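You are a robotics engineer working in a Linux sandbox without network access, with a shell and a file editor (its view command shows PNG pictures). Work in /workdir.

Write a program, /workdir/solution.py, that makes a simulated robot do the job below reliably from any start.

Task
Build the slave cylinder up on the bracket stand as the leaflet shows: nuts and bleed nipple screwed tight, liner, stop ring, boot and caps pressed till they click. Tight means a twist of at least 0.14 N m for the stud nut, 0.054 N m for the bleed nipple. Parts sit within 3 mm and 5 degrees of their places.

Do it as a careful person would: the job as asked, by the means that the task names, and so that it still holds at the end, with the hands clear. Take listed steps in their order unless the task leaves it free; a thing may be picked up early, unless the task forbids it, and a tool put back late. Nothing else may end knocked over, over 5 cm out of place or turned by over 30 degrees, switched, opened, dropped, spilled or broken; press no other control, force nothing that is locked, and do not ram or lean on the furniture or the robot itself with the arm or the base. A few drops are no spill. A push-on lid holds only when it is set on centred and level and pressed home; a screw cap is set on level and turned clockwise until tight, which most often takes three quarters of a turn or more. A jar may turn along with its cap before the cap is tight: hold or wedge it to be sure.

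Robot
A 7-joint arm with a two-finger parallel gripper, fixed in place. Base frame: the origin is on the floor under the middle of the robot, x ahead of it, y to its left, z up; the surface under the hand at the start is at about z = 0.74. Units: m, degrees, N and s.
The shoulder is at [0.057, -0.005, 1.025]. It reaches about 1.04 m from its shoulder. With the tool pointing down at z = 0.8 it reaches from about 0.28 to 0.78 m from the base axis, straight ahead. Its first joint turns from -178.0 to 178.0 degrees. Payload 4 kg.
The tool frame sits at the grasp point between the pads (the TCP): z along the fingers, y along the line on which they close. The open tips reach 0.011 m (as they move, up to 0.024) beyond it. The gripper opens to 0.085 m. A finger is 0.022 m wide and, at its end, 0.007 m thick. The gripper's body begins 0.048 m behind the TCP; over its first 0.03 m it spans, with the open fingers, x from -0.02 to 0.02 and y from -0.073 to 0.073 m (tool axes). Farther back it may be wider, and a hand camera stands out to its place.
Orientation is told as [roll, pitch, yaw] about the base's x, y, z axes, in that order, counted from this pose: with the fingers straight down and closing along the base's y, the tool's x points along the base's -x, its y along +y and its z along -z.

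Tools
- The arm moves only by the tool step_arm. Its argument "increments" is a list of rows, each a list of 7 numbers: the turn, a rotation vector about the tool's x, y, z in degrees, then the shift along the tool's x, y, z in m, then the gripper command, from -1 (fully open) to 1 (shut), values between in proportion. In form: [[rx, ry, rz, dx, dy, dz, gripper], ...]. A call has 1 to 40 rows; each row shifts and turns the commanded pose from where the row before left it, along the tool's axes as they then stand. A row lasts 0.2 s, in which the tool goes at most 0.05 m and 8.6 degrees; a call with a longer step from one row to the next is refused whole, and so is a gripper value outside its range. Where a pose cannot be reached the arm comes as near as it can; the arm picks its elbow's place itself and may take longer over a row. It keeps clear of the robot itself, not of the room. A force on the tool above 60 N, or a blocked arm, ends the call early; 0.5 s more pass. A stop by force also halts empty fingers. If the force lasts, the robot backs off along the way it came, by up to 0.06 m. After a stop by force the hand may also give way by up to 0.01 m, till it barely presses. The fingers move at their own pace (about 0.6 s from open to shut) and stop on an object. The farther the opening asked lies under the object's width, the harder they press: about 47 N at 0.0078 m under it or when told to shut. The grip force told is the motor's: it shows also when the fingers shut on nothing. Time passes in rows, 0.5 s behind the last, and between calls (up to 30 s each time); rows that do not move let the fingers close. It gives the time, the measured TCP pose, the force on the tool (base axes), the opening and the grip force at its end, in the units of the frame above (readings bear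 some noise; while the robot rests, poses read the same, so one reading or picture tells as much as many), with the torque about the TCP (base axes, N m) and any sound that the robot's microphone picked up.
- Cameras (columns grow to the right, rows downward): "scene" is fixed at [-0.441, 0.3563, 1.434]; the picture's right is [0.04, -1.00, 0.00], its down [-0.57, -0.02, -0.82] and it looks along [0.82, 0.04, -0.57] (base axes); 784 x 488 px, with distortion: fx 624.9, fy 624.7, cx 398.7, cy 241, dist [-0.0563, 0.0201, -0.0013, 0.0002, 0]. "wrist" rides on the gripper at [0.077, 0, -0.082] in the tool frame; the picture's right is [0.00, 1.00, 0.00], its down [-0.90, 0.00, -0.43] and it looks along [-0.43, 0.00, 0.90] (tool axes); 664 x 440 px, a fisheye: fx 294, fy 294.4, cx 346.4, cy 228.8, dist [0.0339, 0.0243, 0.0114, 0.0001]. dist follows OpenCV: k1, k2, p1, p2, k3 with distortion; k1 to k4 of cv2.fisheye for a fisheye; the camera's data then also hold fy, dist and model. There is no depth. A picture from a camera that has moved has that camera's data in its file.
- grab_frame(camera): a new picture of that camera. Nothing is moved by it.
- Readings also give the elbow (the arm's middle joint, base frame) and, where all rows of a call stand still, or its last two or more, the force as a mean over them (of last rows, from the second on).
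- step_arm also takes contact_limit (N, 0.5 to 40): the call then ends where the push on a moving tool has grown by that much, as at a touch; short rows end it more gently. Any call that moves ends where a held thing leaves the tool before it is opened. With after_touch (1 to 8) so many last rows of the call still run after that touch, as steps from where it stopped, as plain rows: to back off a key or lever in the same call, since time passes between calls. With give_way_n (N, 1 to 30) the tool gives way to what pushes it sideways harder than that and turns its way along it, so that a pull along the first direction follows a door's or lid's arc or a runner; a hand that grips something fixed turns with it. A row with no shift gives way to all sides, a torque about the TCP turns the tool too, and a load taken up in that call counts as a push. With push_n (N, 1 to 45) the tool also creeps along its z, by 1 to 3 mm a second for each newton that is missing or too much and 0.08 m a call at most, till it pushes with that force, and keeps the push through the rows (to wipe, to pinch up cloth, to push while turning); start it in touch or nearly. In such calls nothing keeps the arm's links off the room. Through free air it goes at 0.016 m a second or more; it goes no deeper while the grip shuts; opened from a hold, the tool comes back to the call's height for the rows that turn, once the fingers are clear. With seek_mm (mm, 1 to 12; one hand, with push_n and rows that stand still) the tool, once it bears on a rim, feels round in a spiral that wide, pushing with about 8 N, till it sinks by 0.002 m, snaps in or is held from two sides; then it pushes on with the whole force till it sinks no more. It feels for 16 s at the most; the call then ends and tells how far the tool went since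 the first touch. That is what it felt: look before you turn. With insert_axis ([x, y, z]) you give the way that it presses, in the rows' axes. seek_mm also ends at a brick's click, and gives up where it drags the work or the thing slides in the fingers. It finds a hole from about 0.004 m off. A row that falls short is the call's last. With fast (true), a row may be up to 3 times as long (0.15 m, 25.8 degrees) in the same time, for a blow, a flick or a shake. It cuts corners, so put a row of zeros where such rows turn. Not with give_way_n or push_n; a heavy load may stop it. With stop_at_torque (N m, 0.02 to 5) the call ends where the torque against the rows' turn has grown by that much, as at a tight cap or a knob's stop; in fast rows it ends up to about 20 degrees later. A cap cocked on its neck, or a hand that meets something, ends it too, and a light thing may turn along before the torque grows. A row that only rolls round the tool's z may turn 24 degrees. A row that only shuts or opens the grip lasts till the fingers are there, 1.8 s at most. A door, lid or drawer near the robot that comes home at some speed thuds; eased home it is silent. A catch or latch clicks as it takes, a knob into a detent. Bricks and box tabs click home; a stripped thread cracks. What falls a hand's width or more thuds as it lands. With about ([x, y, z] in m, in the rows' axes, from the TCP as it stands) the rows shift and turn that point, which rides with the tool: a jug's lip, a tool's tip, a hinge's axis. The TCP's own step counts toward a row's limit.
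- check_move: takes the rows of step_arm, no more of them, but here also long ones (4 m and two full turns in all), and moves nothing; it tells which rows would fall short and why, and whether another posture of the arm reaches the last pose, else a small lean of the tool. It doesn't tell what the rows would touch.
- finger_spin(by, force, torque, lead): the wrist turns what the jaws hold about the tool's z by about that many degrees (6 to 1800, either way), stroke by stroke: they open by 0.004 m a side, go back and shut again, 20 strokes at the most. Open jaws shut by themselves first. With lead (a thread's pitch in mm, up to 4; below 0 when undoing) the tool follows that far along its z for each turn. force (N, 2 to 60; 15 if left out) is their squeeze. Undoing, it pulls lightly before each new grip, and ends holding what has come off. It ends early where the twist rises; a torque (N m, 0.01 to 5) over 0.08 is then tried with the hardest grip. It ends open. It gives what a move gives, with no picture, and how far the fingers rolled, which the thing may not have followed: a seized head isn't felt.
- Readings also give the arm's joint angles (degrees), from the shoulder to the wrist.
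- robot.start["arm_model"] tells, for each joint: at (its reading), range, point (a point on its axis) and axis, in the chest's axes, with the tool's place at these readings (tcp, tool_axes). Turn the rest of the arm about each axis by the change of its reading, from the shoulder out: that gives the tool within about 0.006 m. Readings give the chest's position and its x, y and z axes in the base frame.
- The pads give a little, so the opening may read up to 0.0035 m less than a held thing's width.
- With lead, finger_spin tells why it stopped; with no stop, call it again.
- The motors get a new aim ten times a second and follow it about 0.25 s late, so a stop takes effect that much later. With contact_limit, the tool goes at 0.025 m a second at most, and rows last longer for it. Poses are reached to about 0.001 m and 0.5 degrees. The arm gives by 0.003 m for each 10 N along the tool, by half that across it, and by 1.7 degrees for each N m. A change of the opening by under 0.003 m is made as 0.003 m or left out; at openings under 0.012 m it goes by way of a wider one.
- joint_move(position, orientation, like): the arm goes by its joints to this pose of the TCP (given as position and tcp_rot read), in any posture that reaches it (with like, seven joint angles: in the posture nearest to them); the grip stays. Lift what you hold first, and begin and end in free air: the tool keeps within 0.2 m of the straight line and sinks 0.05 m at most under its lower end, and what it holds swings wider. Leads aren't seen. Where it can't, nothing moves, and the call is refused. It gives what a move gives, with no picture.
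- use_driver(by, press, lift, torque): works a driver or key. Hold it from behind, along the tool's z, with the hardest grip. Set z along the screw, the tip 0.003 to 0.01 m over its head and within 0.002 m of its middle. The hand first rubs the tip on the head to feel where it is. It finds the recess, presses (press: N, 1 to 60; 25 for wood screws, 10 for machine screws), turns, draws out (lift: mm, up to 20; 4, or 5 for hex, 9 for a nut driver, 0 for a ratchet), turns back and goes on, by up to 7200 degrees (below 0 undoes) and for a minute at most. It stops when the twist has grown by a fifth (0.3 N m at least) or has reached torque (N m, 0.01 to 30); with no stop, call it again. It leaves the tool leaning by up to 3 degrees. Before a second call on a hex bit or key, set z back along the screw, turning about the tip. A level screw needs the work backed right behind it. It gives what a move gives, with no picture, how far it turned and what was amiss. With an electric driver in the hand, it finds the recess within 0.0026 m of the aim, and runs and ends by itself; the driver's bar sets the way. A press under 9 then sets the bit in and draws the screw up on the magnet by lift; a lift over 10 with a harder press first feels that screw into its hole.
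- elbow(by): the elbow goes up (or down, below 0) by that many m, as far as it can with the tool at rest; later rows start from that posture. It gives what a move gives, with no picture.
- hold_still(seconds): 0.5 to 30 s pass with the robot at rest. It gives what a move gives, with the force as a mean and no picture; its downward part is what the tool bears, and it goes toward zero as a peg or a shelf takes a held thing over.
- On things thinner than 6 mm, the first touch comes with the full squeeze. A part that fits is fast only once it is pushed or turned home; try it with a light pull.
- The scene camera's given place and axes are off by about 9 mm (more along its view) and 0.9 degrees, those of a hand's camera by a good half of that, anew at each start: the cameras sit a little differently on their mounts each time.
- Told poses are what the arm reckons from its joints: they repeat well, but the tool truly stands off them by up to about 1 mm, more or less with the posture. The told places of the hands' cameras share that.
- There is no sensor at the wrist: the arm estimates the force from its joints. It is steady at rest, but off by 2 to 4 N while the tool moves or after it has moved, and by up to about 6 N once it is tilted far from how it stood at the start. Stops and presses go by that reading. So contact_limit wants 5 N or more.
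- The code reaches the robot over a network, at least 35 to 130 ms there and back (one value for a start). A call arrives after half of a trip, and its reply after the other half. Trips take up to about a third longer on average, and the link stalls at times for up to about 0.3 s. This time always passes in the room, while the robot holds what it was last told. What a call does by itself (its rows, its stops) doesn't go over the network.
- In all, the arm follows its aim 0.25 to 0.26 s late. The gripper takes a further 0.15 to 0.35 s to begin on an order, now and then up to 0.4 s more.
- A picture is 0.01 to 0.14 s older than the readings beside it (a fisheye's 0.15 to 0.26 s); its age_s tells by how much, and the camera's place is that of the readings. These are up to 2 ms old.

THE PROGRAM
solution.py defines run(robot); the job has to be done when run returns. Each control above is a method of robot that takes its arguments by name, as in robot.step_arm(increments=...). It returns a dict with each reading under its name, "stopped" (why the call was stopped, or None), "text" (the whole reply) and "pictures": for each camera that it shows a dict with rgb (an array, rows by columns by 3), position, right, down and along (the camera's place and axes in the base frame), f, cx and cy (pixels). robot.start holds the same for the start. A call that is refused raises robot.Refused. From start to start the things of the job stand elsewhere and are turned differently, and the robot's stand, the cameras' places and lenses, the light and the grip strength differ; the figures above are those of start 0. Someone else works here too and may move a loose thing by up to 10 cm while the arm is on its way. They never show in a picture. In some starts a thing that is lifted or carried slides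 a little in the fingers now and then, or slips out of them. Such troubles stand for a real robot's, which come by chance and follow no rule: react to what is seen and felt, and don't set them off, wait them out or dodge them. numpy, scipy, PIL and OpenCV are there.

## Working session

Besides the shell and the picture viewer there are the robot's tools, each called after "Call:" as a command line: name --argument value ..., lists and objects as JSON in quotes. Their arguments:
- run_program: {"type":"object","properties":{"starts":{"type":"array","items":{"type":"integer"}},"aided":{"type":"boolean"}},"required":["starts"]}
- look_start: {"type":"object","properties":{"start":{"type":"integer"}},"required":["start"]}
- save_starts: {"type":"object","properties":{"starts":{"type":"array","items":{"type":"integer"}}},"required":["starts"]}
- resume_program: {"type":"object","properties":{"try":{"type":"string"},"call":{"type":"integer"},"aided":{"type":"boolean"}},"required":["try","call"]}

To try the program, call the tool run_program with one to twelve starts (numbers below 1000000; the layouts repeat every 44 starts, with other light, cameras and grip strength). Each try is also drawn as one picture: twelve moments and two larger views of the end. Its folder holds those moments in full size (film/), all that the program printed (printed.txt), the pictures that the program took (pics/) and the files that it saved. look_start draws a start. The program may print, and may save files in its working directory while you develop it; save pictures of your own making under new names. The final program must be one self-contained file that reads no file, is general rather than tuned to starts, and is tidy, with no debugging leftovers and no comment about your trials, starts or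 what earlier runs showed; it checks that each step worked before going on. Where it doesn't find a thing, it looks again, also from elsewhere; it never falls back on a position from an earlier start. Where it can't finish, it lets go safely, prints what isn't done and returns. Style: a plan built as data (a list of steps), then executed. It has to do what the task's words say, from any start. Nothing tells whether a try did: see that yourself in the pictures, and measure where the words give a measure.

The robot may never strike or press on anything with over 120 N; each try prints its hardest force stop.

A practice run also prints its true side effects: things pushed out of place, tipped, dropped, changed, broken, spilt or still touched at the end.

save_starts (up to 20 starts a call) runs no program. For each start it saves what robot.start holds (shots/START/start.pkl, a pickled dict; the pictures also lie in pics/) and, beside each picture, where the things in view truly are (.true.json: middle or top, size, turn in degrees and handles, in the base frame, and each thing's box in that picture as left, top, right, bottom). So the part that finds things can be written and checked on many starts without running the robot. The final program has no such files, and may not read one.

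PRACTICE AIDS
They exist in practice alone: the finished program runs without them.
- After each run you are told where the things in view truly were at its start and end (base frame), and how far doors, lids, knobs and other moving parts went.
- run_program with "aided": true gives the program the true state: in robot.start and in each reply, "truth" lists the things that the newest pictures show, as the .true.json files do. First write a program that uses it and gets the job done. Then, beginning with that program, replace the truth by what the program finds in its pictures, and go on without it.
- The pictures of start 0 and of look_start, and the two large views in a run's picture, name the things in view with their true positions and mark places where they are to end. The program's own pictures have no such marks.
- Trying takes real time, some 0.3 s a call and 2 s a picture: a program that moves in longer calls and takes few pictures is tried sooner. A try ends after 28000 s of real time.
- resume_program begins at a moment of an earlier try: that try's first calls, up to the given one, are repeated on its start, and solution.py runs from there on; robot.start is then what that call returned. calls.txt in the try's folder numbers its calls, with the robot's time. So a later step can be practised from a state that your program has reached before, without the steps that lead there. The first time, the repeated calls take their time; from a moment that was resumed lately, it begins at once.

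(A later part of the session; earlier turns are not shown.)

View /workdir/pics/m1.png

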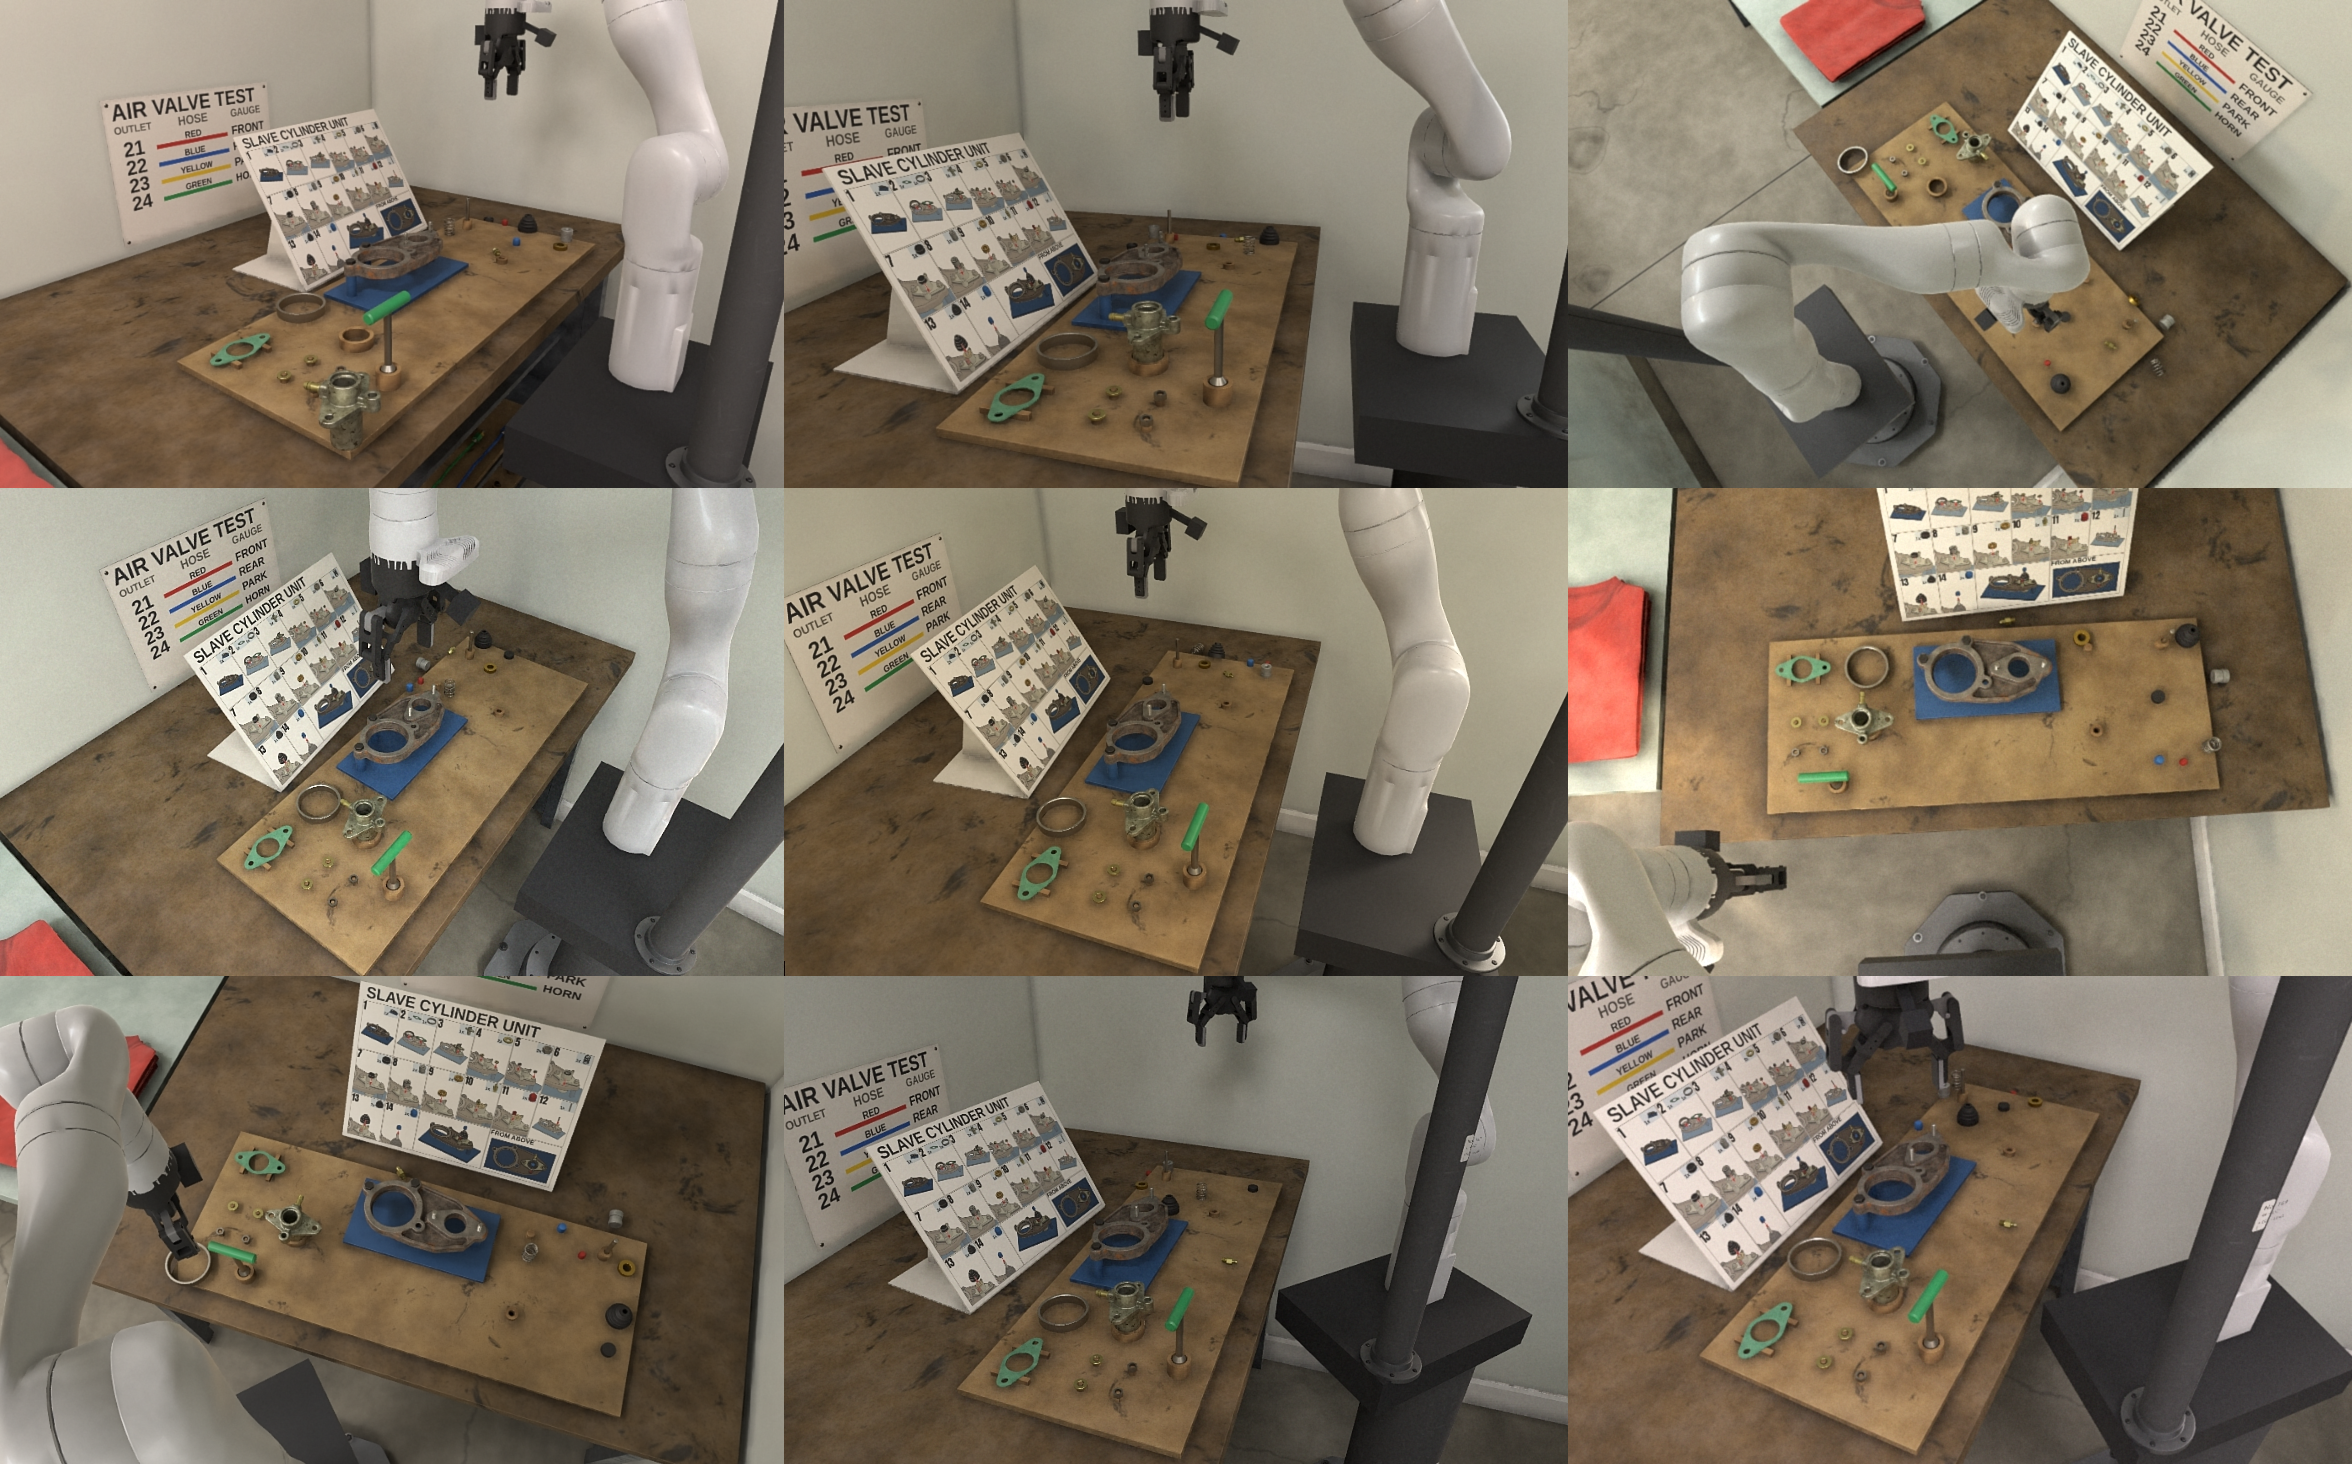

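```bash
cd /workdir; mkdir -p dev; cat > dev/base.py <<'E'
import numpy as np, cv2, pickle, json, math
from scipy.spatial.transform import Rotation as Rot
R0=np.diag([-1.,1,-1])
def rpy2R(r): return Rot.from_euler('xyz',r,degrees=True).as_matrix()@R0
def R2rpy(R): return Rot.from_matrix(R@R0.T).as_euler('xyz',degrees=True)
def unit(v):
    v=np.asarray(v,float); return v/np.linalg.norm(v)
def rotv(ax,deg): return Rot.from_rotvec(unit(ax)*np.radians(deg)).as_matrix()
class Cam:
    def __init__(s,p):
        s.p=np.array(p['position'],float); s.R=np.array([p['right'],p['down'],p['along']],float).T
        u,_,vt=np.linalg.svd(s.R); s.R=u@vt
        s.K=np.array([[p['f'],0,p['cx']],[0,p.get('fy',p['f']),p['cy']],[0,0,1.]]); s.d=np.array(p['dist'],float); s.fish=p['model']=='fisheye'
        s.rgb=p.get('rgb')
    def proj(s,P):
        P=np.asarray(P,float); sh=P.shape[:-1]; c=(P.reshape(-1,3)-s.p)@s.R
        if s.fish:
            r=np.hypot(c[:,0],c[:,1])+1e-12; t=np.arctan2(r,c[:,2]); t2=t*t
            td=t*(1+t2*(s.d[0]+t2*(s.d[1]+t2*(s.d[2]+t2*s.d[3]))))
            xy=c[:,:2]*(td/r)[:,None]
        else:
            x=c[:,0]/c[:,2]; y=c[:,1]/c[:,2]; r2=x*x+y*y; k1,k2,p1,p2,k3=s.d
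            f=1+r2*(k1+r2*(k2+r2*k3))
            xy=np.stack([x*f+2*p1*x*y+p2*(r2+2*x*x),y*f+p1*(r2+2*y*y)+2*p2*x*y],1)
        return (xy*[s.K[0,0],s.K[1,1]]+s.K[:2,2]).reshape(*sh,2)
    def ray(s,uv):
        uv=np.asarray(uv,float); sh=uv.shape[:-1]; xy=(uv.reshape(-1,2)-s.K[:2,2])/[s.K[0,0],s.K[1,1]]
        if s.fish:
            td=np.hypot(*xy.T)+1e-12; t=td.copy()
            for _ in range(12):
                t2=t*t; f=t*(1+t2*(s.d[0]+t2*(s.d[1]+t2*(s.d[2]+t2*s.d[3]))))-td
                df=1+t2*(3*s.d[0]+t2*(5*s.d[1]+t2*(7*s.d[2]+9*t2*s.d[3]))); t=t-f/df
            c=np.c_[xy*(np.sin(t)/td)[:,None],np.cos(t)]
        else:
            n=cv2.undistortPoints(uv.reshape(-1,1,2),s.K,s.d).reshape(-1,2); c=np.c_[n,np.ones(len(n))]; c/=np.linalg.norm(c,axis=1)[:,None]
        return (c@s.R.T).reshape(*sh,3)
    def onz(s,uv,z):
        r=s.ray(uv); return s.p+r*((z-s.p[2])/r[...,2])[...,None]
E
python3 - <<'E'
import sys; sys.path.insert(0,'/workdir/dev')
from base import *
d=pickle.load(open('/workdir/shots/3/start.pkl','rb')); c=Cam(d['pictures']['scene'])
u=np.array([.7071,-.7071,0]); v=np.array([.7071,.7071,0])
for n,p,z in [('lf bl',(320,119),.74),('lf br',(529,184),.74),('board tl',(206,142),.752),('tr',(626,216),.752),('br',(612,391),.752),('base tl',(333,178),.76),('base br',(468,274),.76),('sock',(498,301),.77)]:
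    P=c.onz(np.array(p),z); print(n,P.round(3),round(P@u,3),round(P@v,3))
for s in range(44):
    th={}
    for cc in('scene','wrist'):
        for t in json.load(open(f'/workdir/shots/{s}/pics/000_{cc}.true.json'))['things']:
            th[(t['name'],tuple(t['centre']))]=t
    rod=[t for k,t in th.items() if k[0]=='clutch rod']
    g=[t for k,t in th.items() if k[0]=='flange gasket']
    if not rod: print(s,'no rod'); continue
    a=np.radians(rod[0]['yaw']); u=np.array([np.cos(a),np.sin(a),0]); v=np.array([-np.sin(a),np.cos(a),0]); o=np.array(rod[0]['centre'])-.355*u-.045*v
    print(s,rod[0]['yaw'],'o',round(o@u,3),round(o@v,3),' '.join(f"{k[0].split()[-1]}({(np.array(t['centre'])-o)@u*1000:.0f},{(np.array(t['centre'])-o)@v*1000:.0f},{t['centre'][2]*1000-700:.0f};{t['yaw']-rod[0]['yaw']:.0f},{t['tilt']})" for k,t in sorted(th.items()) if k[0].split()[-1] in('gasket','barrel','liner','nut','washer','stand','spanner')))
E
```

```text
lf bl [0.389 0.661 0.74 ] -0.192 0.742
lf br [0.651 0.331 0.74 ] 0.226 0.695
board tl [0.178 0.73  0.752] -0.39 0.642
tr [0.76  0.181 0.752] 0.409 0.666
br [ 0.543 -0.053  0.752] 0.422 0.347
base tl [0.344 0.531 0.76 ] -0.132 0.619
base br [0.451 0.246 0.76 ] 0.145 0.493
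sock [0.465 0.177 0.77 ] 0.204 0.454
0 -45.0 o -0.0 0.6 barrel(-183,-76,93;0,0) gasket(-303,35,61;0,0) liner(-185,30,60;0,0) nut(-315,-120,63;0,0) nut(-265,-120,63;0,0) washer(-315,-65,61;0,0) washer(-265,-65,61;0,0)
1 -45.0 o -0.0 0.55 barrel(-183,-77,93;0,0) gasket(-303,34,61;0,0) liner(-185,29,60;0,0) nut(-315,-120,63;0,0) nut(-264,-120,63;0,0) washer(-315,-65,61;0,0) washer(-264,-65,61;0,0)
2 -45.0 o -0.1 0.65 barrel(-184,-77,93;0,0) gasket(-303,34,61;0,0) liner(-185,29,60;0,0) nut(-315,-120,63;0,0) nut(-265,-120,63;0,0) washer(-315,-65,61;0,0) washer(-265,-65,61;0,0)
3 -45.0 o -0.0 0.55 barrel(-183,-77,93;0,0) gasket(-303,34,61;0,0) liner(-185,29,60;0,0) nut(-315,-120,63;0,0) nut(-264,-120,63;0,0) washer(-315,-65,61;0,0) washer(-264,-65,61;0,0)
4 -45.0 o -0.0 0.6 barrel(-183,-76,93;0,0) gasket(-303,35,61;0,0) liner(-185,30,60;0,0) nut(-315,-120,63;0,0) nut(-265,-120,63;0,0) washer(-315,-65,61;0,0) washer(-265,-65,61;0,0)
5 -45.0 o -0.0 0.6 barrel(-183,-76,93;0,0) gasket(-303,35,61;0,0) liner(-185,30,60;0,0) nut(-315,-120,63;0,0) nut(-265,-120,63;0,0) washer(-315,-65,61;0,0) washer(-265,-65,61;0,0)
6 -45.0 o -0.0 0.55 barrel(-183,-77,93;0,0) gasket(-303,34,61;0,0) liner(-185,56,60;95,0) nut(-315,-120,63;0,0) nut(-264,-120,63;0,0) washer(-315,-65,61;0,0) washer(-264,-65,61;0,0)
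7 -45.0 o 0.049 0.6 stand(30,-2,97;0,0) barrel(-182,-77,93;0,0) gasket(-303,35,61;0,0) liner(-185,30,60;0,0) nut(-315,-120,63;0,0) nut(-264,-120,63;0,0) washer(-315,-65,61;0,0) washer(-264,-65,61;0,0)
8 -45.0 o -0.1 0.6 barrel(-182,-77,93;0,0) gasket(-303,35,61;0,0) liner(-169,34,60;171,0) nut(-315,-120,63;0,0) nut(-265,-120,63;0,0) washer(-315,-65,61;0,0) washer(-264,-65,61;0,0)
9 -45.0 o -0.0 0.649 barrel(-183,-76,93;0,0) gasket(-303,36,61;0,0) liner(-176,54,60;-113,0) nut(-315,-119,63;0,0) nut(-265,-120,63;0,0) washer(-315,-65,61;0,0) washer(-265,-65,61;0,0)
10 -45.0 o -0.05 0.65 barrel(-182,-77,93;0,0) gasket(-303,35,61;0,0) liner(-185,30,60;0,0) nut(-315,-120,63;0,0) nut(-265,-120,63;0,0) washer(-315,-65,61;0,0) washer(-264,-65,61;0,0)
11 -45.0 o -0.1 0.6 barrel(-182,-77,93;0,0) gasket(-303,35,61;0,0) liner(-168,44,60;186,0) nut(-315,-120,63;0,0) nut(-265,-120,63;0,0) washer(-315,-65,61;0,0) washer(-264,-65,61;0,0)
12 -45.0 o 0.05 0.55 barrel(-183,-76,93;0,0) gasket(-303,35,61;0,0) liner(-344,-193,60;-113,0) nut(-315,-120,63;0,0) nut(-265,-120,63;0,0) washer(-315,-65,61;0,0) washer(-265,-65,61;0,0)
13 -90.0 o 0.0 0.5 barrel(-356,-205,93;15,0) gasket(-303,35,61;0,0) liner(-158,59,60;91,0) nut(-265,-120,63;0,0) nut(-315,-120,63;0,0) washer(-265,-65,61;0,0) washer(-315,-65,61;0,0)
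14 -90.0 o 0.0 0.5 barrel(-183,-77,93;0,0) gasket(-303,35,61;0,0) liner(-185,30,60;0,0) nut(-265,-120,63;0,0) nut(-315,-120,63;0,0) washer(-265,-65,61;0,0) washer(-315,-65,61;0,0)
15 -45.0 o 0.1 0.6 barrel(-184,-77,93;0,0) gasket(-303,35,61;0,0) liner(-166,40,60;102,0) nut(-315,-120,63;0,0) nut(-265,-120,63;0,0) washer(-315,-65,61;0,0) washer(-265,-65,61;0,0)
16 -45.0 o -0.05 0.55 stand(30,-2,97;0,0) barrel(-183,-76,93;0,0) gasket(-303,35,61;0,0) liner(-185,30,60;0,0) nut(-315,-120,63;0,0) nut(-265,-120,63;0,0) washer(-315,-65,61;0,0) washer(-265,-65,61;0,0)
17 -90.0 o -0.05 0.6 barrel(-190,45,93;269,0) gasket(-303,35,61;0,0) liner(-378,-198,56;-31,13) nut(-265,-120,63;0,0) nut(-315,-120,63;0,0) washer(-265,-65,61;0,0) washer(-315,-65,61;0,0)
18 -90.0 o -0.1 0.5 barrel(-183,-76,93;0,0) gasket(-303,35,61;0,0) liner(-185,30,60;0,0) nut(-265,-120,63;0,0) nut(-315,-120,63;0,0) washer(-265,-65,61;0,0) washer(-315,-65,61;0,0)
19 -45.0 o 0.049 0.6 barrel(-182,-77,93;0,0) gasket(-303,35,61;0,0) liner(-185,30,60;0,0) nut(-315,-120,63;0,0) nut(-264,-120,63;0,0) washer(-315,-65,61;0,0) washer(-264,-65,61;0,0)
20 -45.0 o -0.05 0.55 barrel(-183,-76,93;0,0) gasket(-303,35,61;0,0) liner(-185,30,60;0,0) nut(-315,-120,63;0,0) nut(-265,-120,63;0,0) washer(-315,-65,61;0,0) washer(-265,-65,61;0,0)
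21 -45.0 o 0.05 0.55 spanner(-240,-180,112;0,0) barrel(-183,-76,93;0,0) gasket(-303,35,61;0,0) liner(-163,53,60;-73,0) nut(-315,-120,63;0,0) nut(-265,-120,63;0,0) washer(-315,-65,61;0,0) washer(-265,-65,61;0,0)
22 -45.0 o -0.05 0.6 barrel(-184,-77,93;0,0) gasket(-304,35,61;0,0) liner(-177,40,60;176,0) nut(-316,-120,63;0,0) nut(-265,-120,63;0,0) washer(-315,-65,61;0,0) washer(-265,-65,61;0,0)
23 -45.0 o 0.049 0.6 barrel(-182,-77,93;0,0) gasket(-303,35,61;0,0) liner(-185,30,60;0,0) nut(-315,-120,63;0,0) nut(-264,-120,63;0,0) washer(-315,-65,61;0,0) washer(-264,-65,61;0,0)
24 -45.0 o -0.05 0.6 barrel(-184,-77,93;0,0) gasket(-304,35,61;0,0) liner(-186,30,60;0,0) nut(-316,-120,63;0,0) nut(-265,-120,63;0,0) washer(-315,-65,61;0,0) washer(-265,-65,61;0,0)
25 -45.0 o 0.049 0.6 barrel(-182,-77,93;0,0) gasket(-303,35,61;0,0) liner(-185,30,60;0,0) nut(-315,-120,63;0,0) nut(-264,-120,63;0,0) washer(-315,-65,61;0,0) washer(-264,-65,61;0,0)
26 -90.0 o 0.05 0.5 barrel(-183,-76,93;0,0) gasket(-303,35,61;0,0) liner(-191,60,60;-85,0) nut(-265,-120,63;0,0) nut(-315,-120,63;0,0) washer(-265,-65,61;0,0) washer(-315,-65,61;0,0)
27 -45.0 o -0.1 0.6 barrel(-182,-77,93;0,0) gasket(-303,35,61;0,0) liner(-185,30,60;0,0) nut(-315,-120,63;0,0) nut(-265,-120,63;0,0) washer(-315,-65,61;0,0) washer(-264,-65,61;0,0)
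28 -45.0 o -0.0 0.6 barrel(-183,-76,93;0,0) gasket(-303,35,61;0,0) liner(-185,30,60;0,0) nut(-315,-120,63;0,0) nut(-265,-120,63;0,0) washer(-315,-65,61;0,0) washer(-265,-65,61;0,0)
29 -45.0 o -0.1 0.65 barrel(-184,-77,93;0,0) gasket(-303,34,61;0,0) liner(-185,29,60;0,0) nut(-315,-120,63;0,0) nut(-265,-120,63;0,0) washer(-315,-65,61;0,0) washer(-265,-65,61;0,0)
30 -45.0 o -0.05 0.6 barrel(-184,-77,93;0,0) gasket(-304,35,61;0,0) liner(-186,30,60;0,0) nut(-316,-120,63;0,0) nut(-265,-120,63;0,0) washer(-315,-65,61;0,0) washer(-265,-65,61;0,0)
31 -45.0 o 0.05 0.65 barrel(-184,-77,93;0,0) gasket(-303,35,61;0,0) liner(-185,29,60;0,0) nut(-315,-120,63;0,0) nut(-265,-120,63;0,0) washer(-315,-65,61;0,0) washer(-265,-65,61;0,0)
32 -90.0 o 0.0 0.65 barrel(-183,-77,93;0,0) gasket(-303,35,61;0,0) liner(-185,30,60;0,0) nut(-265,-120,63;0,0) nut(-315,-120,63;0,0) washer(-265,-65,61;0,0) washer(-315,-65,61;0,0)
33 -90.0 o 0.1 0.5 barrel(-183,-77,93;0,0) gasket(-303,35,61;0,0) liner(-357,-191,60;80,0) nut(-265,-120,63;0,0) nut(-315,-120,63;0,0) washer(-265,-65,61;0,0) washer(-315,-65,61;0,0)
34 -45.0 o -0.0 0.649 barrel(-183,-76,93;0,0) gasket(-303,36,61;0,0) liner(-185,31,60;0,0) nut(-315,-119,63;0,0) nut(-265,-120,63;0,0) washer(-315,-65,61;0,0) washer(-265,-65,61;0,0)
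35 -45.0 o -0.1 0.6 barrel(-182,-77,93;0,0) gasket(-303,35,61;0,0) liner(-185,30,60;0,0) nut(-315,-120,63;0,0) nut(-265,-120,63;0,0) washer(-315,-65,61;0,0) washer(-264,-65,61;0,0)
36 -45.0 o -0.05 0.65 barrel(-182,-77,93;0,0) gasket(-303,35,61;0,0) liner(-161,55,60;-90,0) nut(-315,-120,63;0,0) nut(-265,-120,63;0,0) washer(-315,-65,61;0,0) washer(-264,-65,61;0,0)
37 -45.0 o -0.05 0.55 barrel(-183,-76,93;0,0) gasket(-303,35,61;0,0) liner(-185,30,60;0,0) nut(-315,-120,63;0,0) nut(-265,-120,63;0,0) washer(-315,-65,61;0,0) washer(-265,-65,61;0,0)
38 -90.0 o 0.05 0.5 barrel(-183,-77,93;0,0) gasket(-303,35,61;0,0) liner(-185,30,60;0,0) nut(-265,-120,63;0,0) nut(-315,-120,63;0,0) washer(-265,-65,61;0,0) washer(-315,-65,61;0,0)
39 -45.0 o 0.05 0.65 stand(30,-3,97;0,0) barrel(-184,-77,93;0,0) gasket(-303,35,61;0,0) liner(-188,48,60;173,0) nut(-315,-120,63;0,0) nut(-265,-120,63;0,0) washer(-315,-65,61;0,0) washer(-265,-65,61;0,0)
40 -90.0 o 0.05 0.5 barrel(-183,-77,93;0,0) gasket(-303,35,61;0,0) liner(-185,48,60;189,0) nut(-265,-120,63;0,0) nut(-315,-120,63;0,0) washer(-265,-65,61;0,0) washer(-315,-65,61;0,0)
41 -45.0 o -0.05 0.55 barrel(-183,-76,93;0,0) gasket(-303,35,61;0,0) liner(-185,30,60;0,0) nut(-315,-120,63;0,0) nut(-265,-120,63;0,0) washer(-315,-65,61;0,0) washer(-265,-65,61;0,0)
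42 -45.0 o 0.05 0.65 barrel(-184,-77,93;0,0) gasket(-303,35,61;0,0) liner(-184,41,60;-67,0) nut(-315,-120,63;0,0) nut(-265,-120,63;0,0) washer(-315,-65,61;0,0) washer(-265,-65,61;0,0)
43 -45.0 o 0.05 0.65 barrel(-184,-77,93;0,0) gasket(-303,35,61;0,0) liner(-185,29,60;0,0) nut(-315,-120,63;0,0) nut(-265,-120,63;0,0) washer(-315,-65,61;0,0) washer(-265,-65,61;0,0)
```

```bash
cd /workdir; cat > dev/rob.py <<'E'
class Rob:
    def __init__(s,robot):
        s.r=robot; s.g=-1.; s.upd(robot.start); s.n=0; s.cp=s.p.copy(); s.cR=s.R.copy()
    def upd(s,o):
        s.o=o; s.p=np.array(o['position']); s.R=rpy2R(o['tcp_rot']); return o
    def rows(s,p,R,g=None,step=.04,ang=8.,p0=None,R0_=None):
        p0=s.p if p0 is None else p0; Ra=s.R if R0_ is None else R0_
        g=s.g if g is None else g
        rv=Rot.from_matrix(Ra.T@R).as_rotvec(); d=np.asarray(p)-p0
        n=max(1,int(math.ceil(max(np.linalg.norm(d)/step,np.degrees(np.linalg.norm(rv))/ang))))
        out=[]; Rc=Ra.copy()
        for i in range(n):
            out.append([*np.degrees(rv/n),*(Rc.T@d/n),g]); Rc=Rc@Rot.from_rotvec(rv/n).as_matrix()
        return [[float(x) for x in r] for r in out]
    def go(s,p,R=None,g=None,step=.04,ang=8.,**kw):
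        R=s.R if R is None else R
        if g is not None: s.g=g
        while True:
            rows=s.rows(p,R,g,step,ang)
            o=s.upd(s.r.step_arm(increments=rows[:40],**kw))
            if len(rows)<=40 or o['stopped']: break
        return o
    def log(s,tag=''):
        o=s.o; print(tag,'t',o['t'],'p',o['position'],'r',o['tcp_rot'],'F',o['ft_force'],'T',o['ft_torque'],'gap',o['finger_gap'],'gf',o['grasp_force'],'q',o['joint angles'],'stop',o['stopped'])
    def shot(s,name=None,cam='wrist'):
        o=s.r.grab_frame(camera=cam); p=o['pictures'][cam]
        if name: pickle.dump({'pic':p,'p':s.p,'R':s.R,'o':{k:v for k,v in s.o.items() if k!='pictures'},'truth':o.get('truth')},open(name+'.pkl','wb'))
        return p
def frameR(z,x):
    z=unit(z); x=unit(np.asarray(x,float)-z*np.dot(x,z)); return np.array([x,np.cross(z,x),z]).T
CAMP=np.array([.077,0,-.082]); CAMA=np.array([-.432,0,.902])
E
cat > dev/b.sh <<'E'
#!/bin/bash
cd /workdir; cat dev/base.py dev/rob.py "$@" > solution.py; python3 -c "import ast;ast.parse(open('solution.py').read())"
E
chmod +x dev/b.sh
cat > dev/e1.py <<'E'
def run(robot):
    r=Rob(robot)
    U=np.array([.70711,-.70711,0]); V=np.array([.70711,.70711,0]); Z=np.array([0,0,1.])
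    O=.55*V
    r.go(O-.05*V+1.05*Z,frameR(-Z,-V)); print(r.o['text']); print(r.o.keys(), r.o['pictures'].keys())
    r.shot('a0')
    r.go(O+.05*V+1.05*Z-.1*U,frameR(-Z+.5*V,-V)); r.log(); r.shot('a1')
    r.go(O+.05*V+1.05*Z+.1*U,frameR(-Z+.5*V,-V)); r.log(); r.shot('a2')
    o=robot.grab_frame(camera='scene'); print(o['text'], o.keys())
    o=robot.hold_still(seconds=.5); print(o['text'])
    o=robot.check_move(increments=[[0,0,0,0,0,.01,-1]]); print(o)
E
dev/b.sh dev/e1.py
```

```text
(no output)
```

Call:
run_program --starts '[3]' --aided true

```text
start 3: the program ran to its end; ended at 9 s after 9 calls; force stops 0; side effects: none; picture: runs/005_start3/film.png
truly, at the start (base frame, m): flange gasket middle [0.199, 0.628, 0.761], turned -45.0 degrees; cylinder barrel middle [0.205, 0.464, 0.793], turned -45.0 degrees; thick washer middle [0.12, 0.566, 0.761], turned -45.0 degrees; thick washer middle [0.156, 0.53, 0.761], turned -45.0 degrees; return spring middle [0.709, 0.184, 0.769], turned 13.0 degrees; cup seal middle [0.517, 0.025, 0.757], turned -139.0 degrees; cylinder piston middle [0.522, 0.189, 0.765], turned -55.0 degrees; clutch rod middle [0.672, 0.17, 0.789], turned -45.0 degrees; steel liner middle [0.279, 0.541, 0.76], turned -45.0 degrees; stud nut middle [0.081, 0.527, 0.763], turned -45.0 degrees; stud nut middle [0.117, 0.491, 0.763], turned -45.0 degrees; brass stop ring middle [0.556, 0.282, 0.756], turned 135.0 degrees; bleed nipple middle [0.601, 0.265, 0.758], turned -110.0 degrees; red dust cap middle [0.546, -0.073, 0.746], turned -91.0 degrees; rubber boot middle [0.668, 0.072, 0.77], turned -166.0 degrees; blue rod tip middle [0.636, 0.154, 0.76], turned -76.0 degrees
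truly, at the end (base frame, m): flange gasket middle [0.199, 0.628, 0.761], turned -45.0 degrees; cylinder barrel middle [0.205, 0.464, 0.793], turned -45.0 degrees; thick washer middle [0.12, 0.566, 0.761], turned -45.0 degrees; thick washer middle [0.156, 0.53, 0.761], turned -45.0 degrees; return spring middle [0.709, 0.184, 0.769], turned 13.0 degrees; cup seal middle [0.517, 0.025, 0.757], turned -139.0 degrees; cylinder piston middle [0.522, 0.189, 0.765], turned -55.0 degrees; clutch rod middle [0.672, 0.17, 0.789], turned -45.0 degrees; steel liner middle [0.279, 0.541, 0.76], turned -45.0 degrees; stud nut middle [0.081, 0.527, 0.763], turned -45.0 degrees; stud nut middle [0.117, 0.491, 0.763], turned -45.0 degrees; brass stop ring middle [0.556, 0.282, 0.756], turned 135.0 degrees; bleed nipple middle [0.601, 0.265, 0.758], turned -110.0 degrees; red dust cap middle [0.546, -0.073, 0.746], turned -91.0 degrees; rubber boot middle [0.668, 0.072, 0.77], turned -166.0 degrees; blue rod tip middle [0.636, 0.154, 0.76], turned -76.0 degrees
tion: [-0.0, 0.0, 1.0248]
chest axes: [[1.0, 0.0, 0.0], [0.0, 1.0, 0.0], [0.0, 0.0, 1.0]]
{'stopped': None, 'text': 'every row is in reach', 'every row is in reach': '', 'truth': [{'name': 'flange gasket', 'centre': [0.199, 0.628, 0.761], 'size': [0.102, 0.05, 0.002], 'yaw': -45.0, 'tilt': 0, 'foot_top_z': [0.76, 0.761]}, {'name': 'cylinder barrel', 'centre': [0.205, 0.464, 0.793], 'size': [0.101, 0.091, 0.082], 'yaw': -45.0, 'tilt': 0, 'foot_top_z': [0.752, 0.834]}, {'name': 'thick washer', 'centre': [0.12, 0.566, 0.761], 'size': [0.019, 0.019, 0.002], 'yaw': -45.0, 'tilt': 0, 'foot_top_z': [0.76, 0.762]}, {'name': 'thick washer', 'centre': [0.156, 0.53, 0.761], 'size': [0.019, 0.019, 0.002], 'yaw': -45.0, 'tilt': 0, 'foot_top_z':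 [0.76, 0.762]}, {'name': 'return spring', 'centre': [0.709, 0.184, 0.769], 'size': [0.024, 0.024, 0.034], 'yaw': 13.0, 'tilt': 0, 'foot_top_z': [0.752, 0.786]}, {'name': 'cup seal', 'centre': [0.517, 0.025, 0.757], 'size': [0.025, 0.025, 0.01], 'yaw': -139.0, 'tilt': 0, 'foot_top_z': [0.752, 0.762]}, {'name': 'cylinder piston', 'centre': [0.522, 0.189, 0.765], 'size': [0.025, 0.025, 0.026], 'yaw': -55.0, 'tilt': 0, 'foot_top_z': [0.752, 0.778]}, {'name': 'clutch rod', 'centre': [0.672, 0.17, 0.789], 'size': [0.008, 0.008, 0.074], 'yaw': -45.0, 'tilt': 0, 'foot_top_z': [0.752, 0.826]}, {'name': 'steel liner', 'centre': [0.279, 0.541, 0.76], 'size': [0.08, 0.08, 0.016], 'yaw': -45.0, 'tilt': 0, 'foot_top_z': [0.752, 0.768]}, {'name': 'stud nut', 'centre': [0.081, 0.527, 0.763], 'size': [0.013, 0.015, 0.006], 'yaw': -45.0, 'tilt': 0, 'foot_top_z': [0.76, 0.766]}, {'name': 'stud nut', 'centre': [0.117, 0.491, 0.763], 'size': [0.013, 0.015, 0.006], 'yaw': -45.0, 'tilt': 0, 'foot_top_z': [0.76, 0.766]}, {'name': 'brass stop ring', 'centre': [0.556, 0.282, 0.756], 'size': [0.029, 0.029, 0.009], 'yaw': 135.0, 'tilt': 0, 'foot_top_z': [0.752, 0.761]}, {'name': 'bleed nipple', 'centre': [0.601, 0.265, 0.758], 'size': [0.014, 0.012, 0.028], 'yaw': -110.0, 'tilt': 90, 'foot_top_z': [0.752, 0.764]}, {'name': 'red dust cap', 'centre': [0.546, -0.073, 0.746], 'size': [0.013, 0.013, 0.012], 'yaw': -91.0, 'tilt': 0, 'foot_top_z': [0.74, 0.752]}, {'name': 'rubber boot', 'centre': [0.668, 0.072, 0.77], 'size': [0.044, 0.044, 0.036], 'yaw': -166.0, 'tilt': 0, 'foot_top_z': [0.752, 0.788]}, {'name': 'blue rod tip', 'centre': [0.636, 0.154, 0.76], 'size': [0.016, 0.016, 0.016], 'yaw': -76.0, 'tilt': 0, 'foot_top_z': [0.752, 0.768]}], 'pictures': {}}
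```

```bash
cd /workdir/runs/005_start3; ls -R . | head -50; cat calls.txt; head -c 3500 printed.txt
```

```text
.:
a0.pkl
a1.pkl
a2.pkl
calls.txt
film
film.png
pics
printed.txt
solution.py

./film:
00_0s.png
01_0s.png
02_5s.png
03_5s.png
04_5s.png
05_5s.png
06_8s.png
07_8s.png
08_8s.png
09_8s.png
10_9s.png
11_9s.png

./pics:
000_scene.json
000_scene.png
000_wrist.json
000_wrist.png
002_wrist.json
002_wrist.png
005_wrist.json
005_wrist.png
007_wrist.json
007_wrist.png
008_scene.json
008_scene.png
1 2.8 s step_arm
2 2.9 s grab_frame
3 5.1 s step_arm
4 5.2 s grab_frame
5 7.6 s step_arm
6 7.7 s grab_frame
7 7.9 s grab_frame
8 9.0 s hold_still
9 9.1 s check_move
t: 2.8
position: [0.3528, 0.3538, 1.0497]
tcp_rot: [0.0, -0.2, 44.9]
ft_force: [1.0, -0.5, 1.4]
ft_torque: [0.03, 0.08, -0.09]
finger_gap: 0.0853
grasp_force: 0.0
joint angles: [35.5, 22.6, -22.4, 79.3, 8.6, 79.6, 167.0]
elbow: [0.193, 0.0881, 1.414]
joints allow a turn about the tool's z of: [360.0, -10.0]
chest position: [-0.0, 0.0, 1.0248]
chest axes: [[1.0, 0.0, 0.0], [0.0, 1.0, 0.0], [0.0, 0.0, 1.0]]
dict_keys(['stopped', 'text', 't', 'position', 'tcp_rot', 'ft_force', 'ft_torque', 'finger_gap', 'grasp_force', 'joint angles', 'elbow', "joints allow a turn about the tool's z of", 'chest position', 'chest axes', 'truth', 'pictures']) dict_keys([])
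 t 5.1 p [0.3546, 0.4945, 1.0501] r [0.2, -26.2, 44.9] F [0.0, -0.7, 0.1] T [-0.01, 0.04, 0.14] gap 0.0853 gf 0.1 q [49.7, 21.4, -19.5, 86.6, 21.3, 50.1, 148.1] stop None
 t 7.6 p [0.4944, 0.3549, 1.0494] r [-0.2, -26.6, 45.2] F [0.8, 0.6, -0.1] T [-0.12, 0.1, 0.06] gap 0.0853 gf 0.0 q [13.4, 20.7, -33.5, 90.4, 14.4, 45.9, 175.0] stop None
taken dict_keys(['stopped', 'text', 'taken', 'truth', 'pictures'])
t: 9.0
position: [0.4943, 0.3551, 1.0494]
tcp_rot: [-0.2, -26.6, 45.2]
ft_force: [0.7, 0.7, -0.1]
mean force: [0.68, 0.7, -0.04]
ft_torque: [-0.13, 0.07, 0.05]
finger_gap: 0.0853
grasp_force: 0.0
joint angles: [13.4, 20.7, -33.5, 90.4, 14.3, 45.9, 175.0]
elbow: [0.2031, 0.0268, 1.42]
chest position: [-0.0, 0.0, 1.0248]
chest axes: [[1.0, 0.0, 0.0], [0.0, 1.0, 0.0], [0.0, 0.0, 1.0]]
{'stopped': None, 'text': 'every row is in reach', 'every row is in reach': '', 'truth': [{'name': 'flange gasket', 'centre': [0.199, 0.628, 0.761], 'size': [0.102, 0.05, 0.002], 'yaw': -45.0, 'tilt': 0, 'foot_top_z': [0.76, 0.761]}, {'name': 'cylinder barrel', 'centre': [0.205, 0.464, 0.793], 'size': [0.101, 0.091, 0.082], 'yaw': -45.0, 'tilt': 0, 'foot_top_z': [0.752, 0.834]}, {'name': 'thick washer', 'centre': [0.12, 0.566, 0.761], 'size': [0.019, 0.019, 0.002], 'yaw': -45.0, 'tilt': 0, 'foot_top_z': [0.76, 0.762]}, {'name': 'thick washer', 'centre': [0.156, 0.53, 0.761], 'size': [0.019, 0.019, 0.002], 'yaw': -45.0, 'tilt': 0, 'foot_top_z': [0.76, 0.762]}, {'name': 'return spring', 'centre': [0.709, 0.184, 0.769], 'size': [0.024, 0.024, 0.034], 'yaw': 13.0, 'tilt': 0, 'foot_top_z': [0.752, 0.786]}, {'name': 'cup seal', 'centre': [0.517, 0.025, 0.757], 'size': [0.025, 0.025, 0.01], 'yaw': -139.0, 'tilt': 0, 'foot_top_z': [0.752, 0.762]}, {'name': 'cylinder piston', 'centre': [0.522, 0.189,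 0.765], 'size': [0.025, 0.025, 0.026], 'yaw': -55.0, 'tilt': 0, 'foot_top_z': [0.752, 0.778]}, {'name': 'clutch rod', 'centre': [0.672, 0.17, 0.789], 'size': [0.008, 0.008, 0.074], 'yaw': -45.0, 'tilt': 0, 'foot_top_z': [0.752, 0.826]}, {'name': 'steel liner', 'centre': [0.279, 0.541, 0.76], 'size': [0.08, 0.08, 0.016], 'yaw': -45.0, 'tilt': 0, 'foot_top_z': [0.752, 0.768]}, {'name': 'stud nut', 'centre': [0.081, 0.527, 0.763], 'size': [0.013, 0.015, 0.006], 'yaw': -45.0, 'tilt': 0, 'foot_top_z': [0.76, 0.766]}, {'name': 'stud nut', 'centre': [0.117, 0.491, 0.763], 'size': [0.013, 0.015, 0.006], 'yaw': -45.0, 'tilt': 0, 'foot_top_z': [0.76, 0.766]}, {'name': 'brass stop ring', 'centre': [0.556, 0.282, 0.756], 'size': [0.029, 0.029, 0.009], 'yaw': 135.0, 'tilt': 0, 'foot_top_z': [0.752, 0.761]}, {'name': 'bleed nipple', 'centre': [0.601, 0.265, 0.758], 'size': [0.014, 0.012, 0.028], 'yaw': -110.0, 'tilt': 90, 'foot_top_z': [0.752, 0.764]}, {'name': 'red dust cap', 'centre': [0.546, -0.073, 0.746], 'size': [0.013, 0.013, 0.012
```

View /workdir/runs/005_start3/film.png

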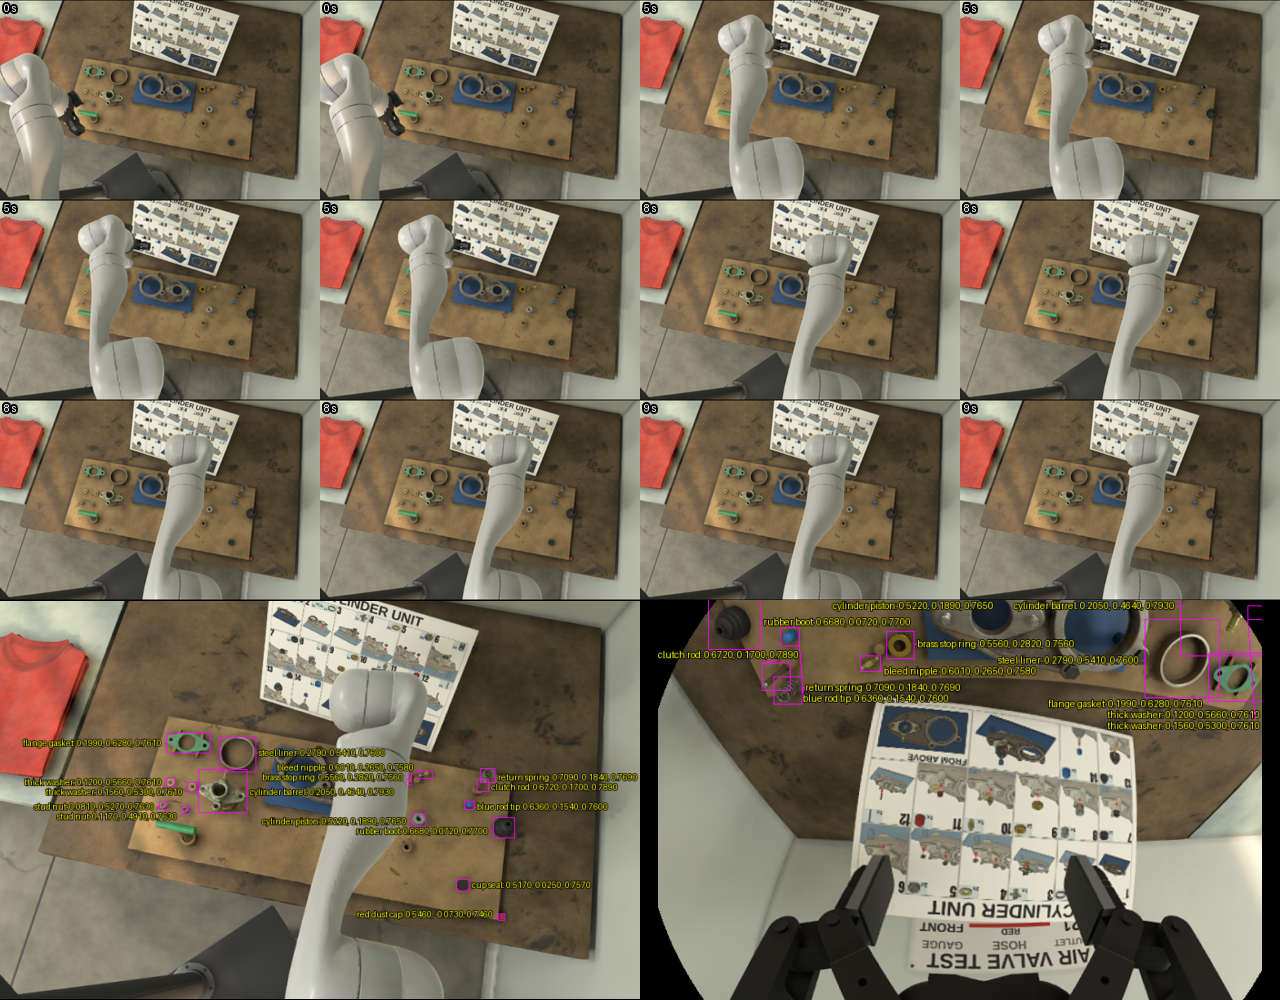

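```bash
cd /workdir/runs/005_start3; python3 - <<'E'
from PIL import Image
im=Image.new('RGB',(664*2,440*2))
for i,n in enumerate(['002','005','007']): im.paste(Image.open(f'pics/{n}_wrist.png'),((i%2)*664,(i//2)*440))
im.save('/workdir/pics/t.png')
E
```

```text
(no output)
```

View /workdir/pics/t.png

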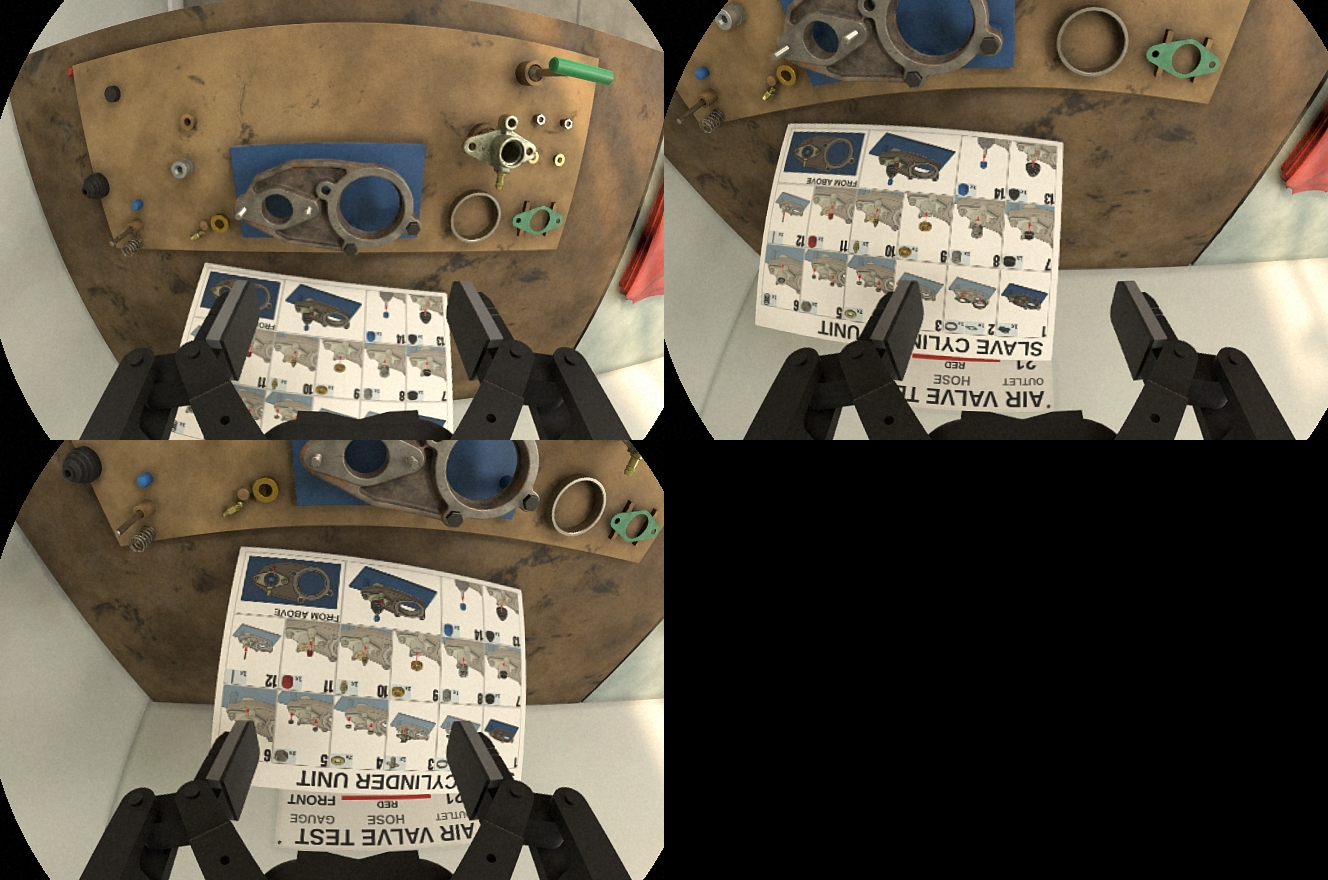

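```bash
cd /workdir; cat >> dev/base.py <<'E'
def tri(cams,uvs):
    A=np.zeros((3,3)); b=np.zeros(3)
    for c,uv in zip(cams,uvs):
        r=c.ray(np.array(uv,float)); M=np.eye(3)-np.outer(r,r); A+=M; b+=M@c.p
    return np.linalg.solve(A,b)
E
python3 - <<'E'
import sys; sys.path.insert(0,'/workdir/dev')
from base import *
c=[Cam(pickle.load(open(f'/workdir/runs/005_start3/a{i}.pkl','rb'))['pic']) for i in range(3)]
U=np.array([.70711,-.70711,0]); V=np.array([.70711,.70711,0])
for n,a,b in[('br',(122,124),(241,107)),('bl',(399,142),(524,150)),('nut5',(135,306),(253,316)),('red',(149,241),(287,241))]:
    P=tri(c[1:],[a,b]); print(n,P.round(3),(P@U).round(3),(P@V-.55).round(3))
E
```

```text
br [0.644 0.31  0.747] 0.236 0.124
bl [0.394 0.639 0.752] -0.173 0.18
nut5 [0.767 0.451 0.95 ] 0.223 0.311
red [0.67  0.431 0.886] 0.169 0.229
```

```bash
cd /workdir; cat > dev/e2.py <<'E'
def run(robot):
    r=Rob(robot)
    U=np.array([.70711,-.70711,0]); V=np.array([.70711,.70711,0]); Z=np.array([0,0,1.])
    O=.55*V
    bl=np.array([.394,.639,.745]); br=np.array([.644,.31,.745]); e1=unit(br-bl); vv=np.cross(Z,e1)
    a=np.radians(34); e2=vv*np.sin(a)+Z*np.cos(a); n=np.cross(e1,e2)
    r.go(O-.05*V+1.08*Z,frameR(-Z,-V))
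    k=0
    def look(T,d,dist,xdir):
        # camera axis d
        y=unit(np.cross(d,xdir)); 
        z=rotv(y,25.6)@d
        R=frameR(z,xdir)
        return T-d*dist-R@CAMP,R
    for j,h in enumerate([.215,.135,.05]):
        for w in ([.07,.205,.34] if j%2==0 else [.34,.205,.07]):
            d=-n if j<2 else unit(-n-.35*Z)
            p,R=look(bl+e1*w+e2*h,d,.16,-vv-Z*.3)
            r.go(p,R); r.log(); r.shot(f'l{k}'); k+=1
    r.go(O-.05*V+1.0*Z,frameR(-Z,-V))
    k=0
    for (u,v,z) in [(.1,0,.83),(-.03,0,.82),(-.185,-.07,.84),(-.29,-.09,.79),(-.3,.035,.77),(-.24,-.18,.89),(.2,-.095,.77),(.2,.03,.77),(.34,.03,.83),(.38,-.05,.79)]:
        T=O+u*U+v*V+z*Z
        for tilt in (0,25):
            d=rotv(U,tilt)@(-Z)
            p,R=look(T,d,.15,-V)
            r.go(np.r_[r.p[:2],max(r.p[2],.92)]); r.go(np.r_[p[:2],max(p[2],.92)],R)
            r.go(p,R); r.log(); r.shot(f'c{k}'); k+=1
E
dev/b.sh dev/e2.py
```

```text
(no output)
```

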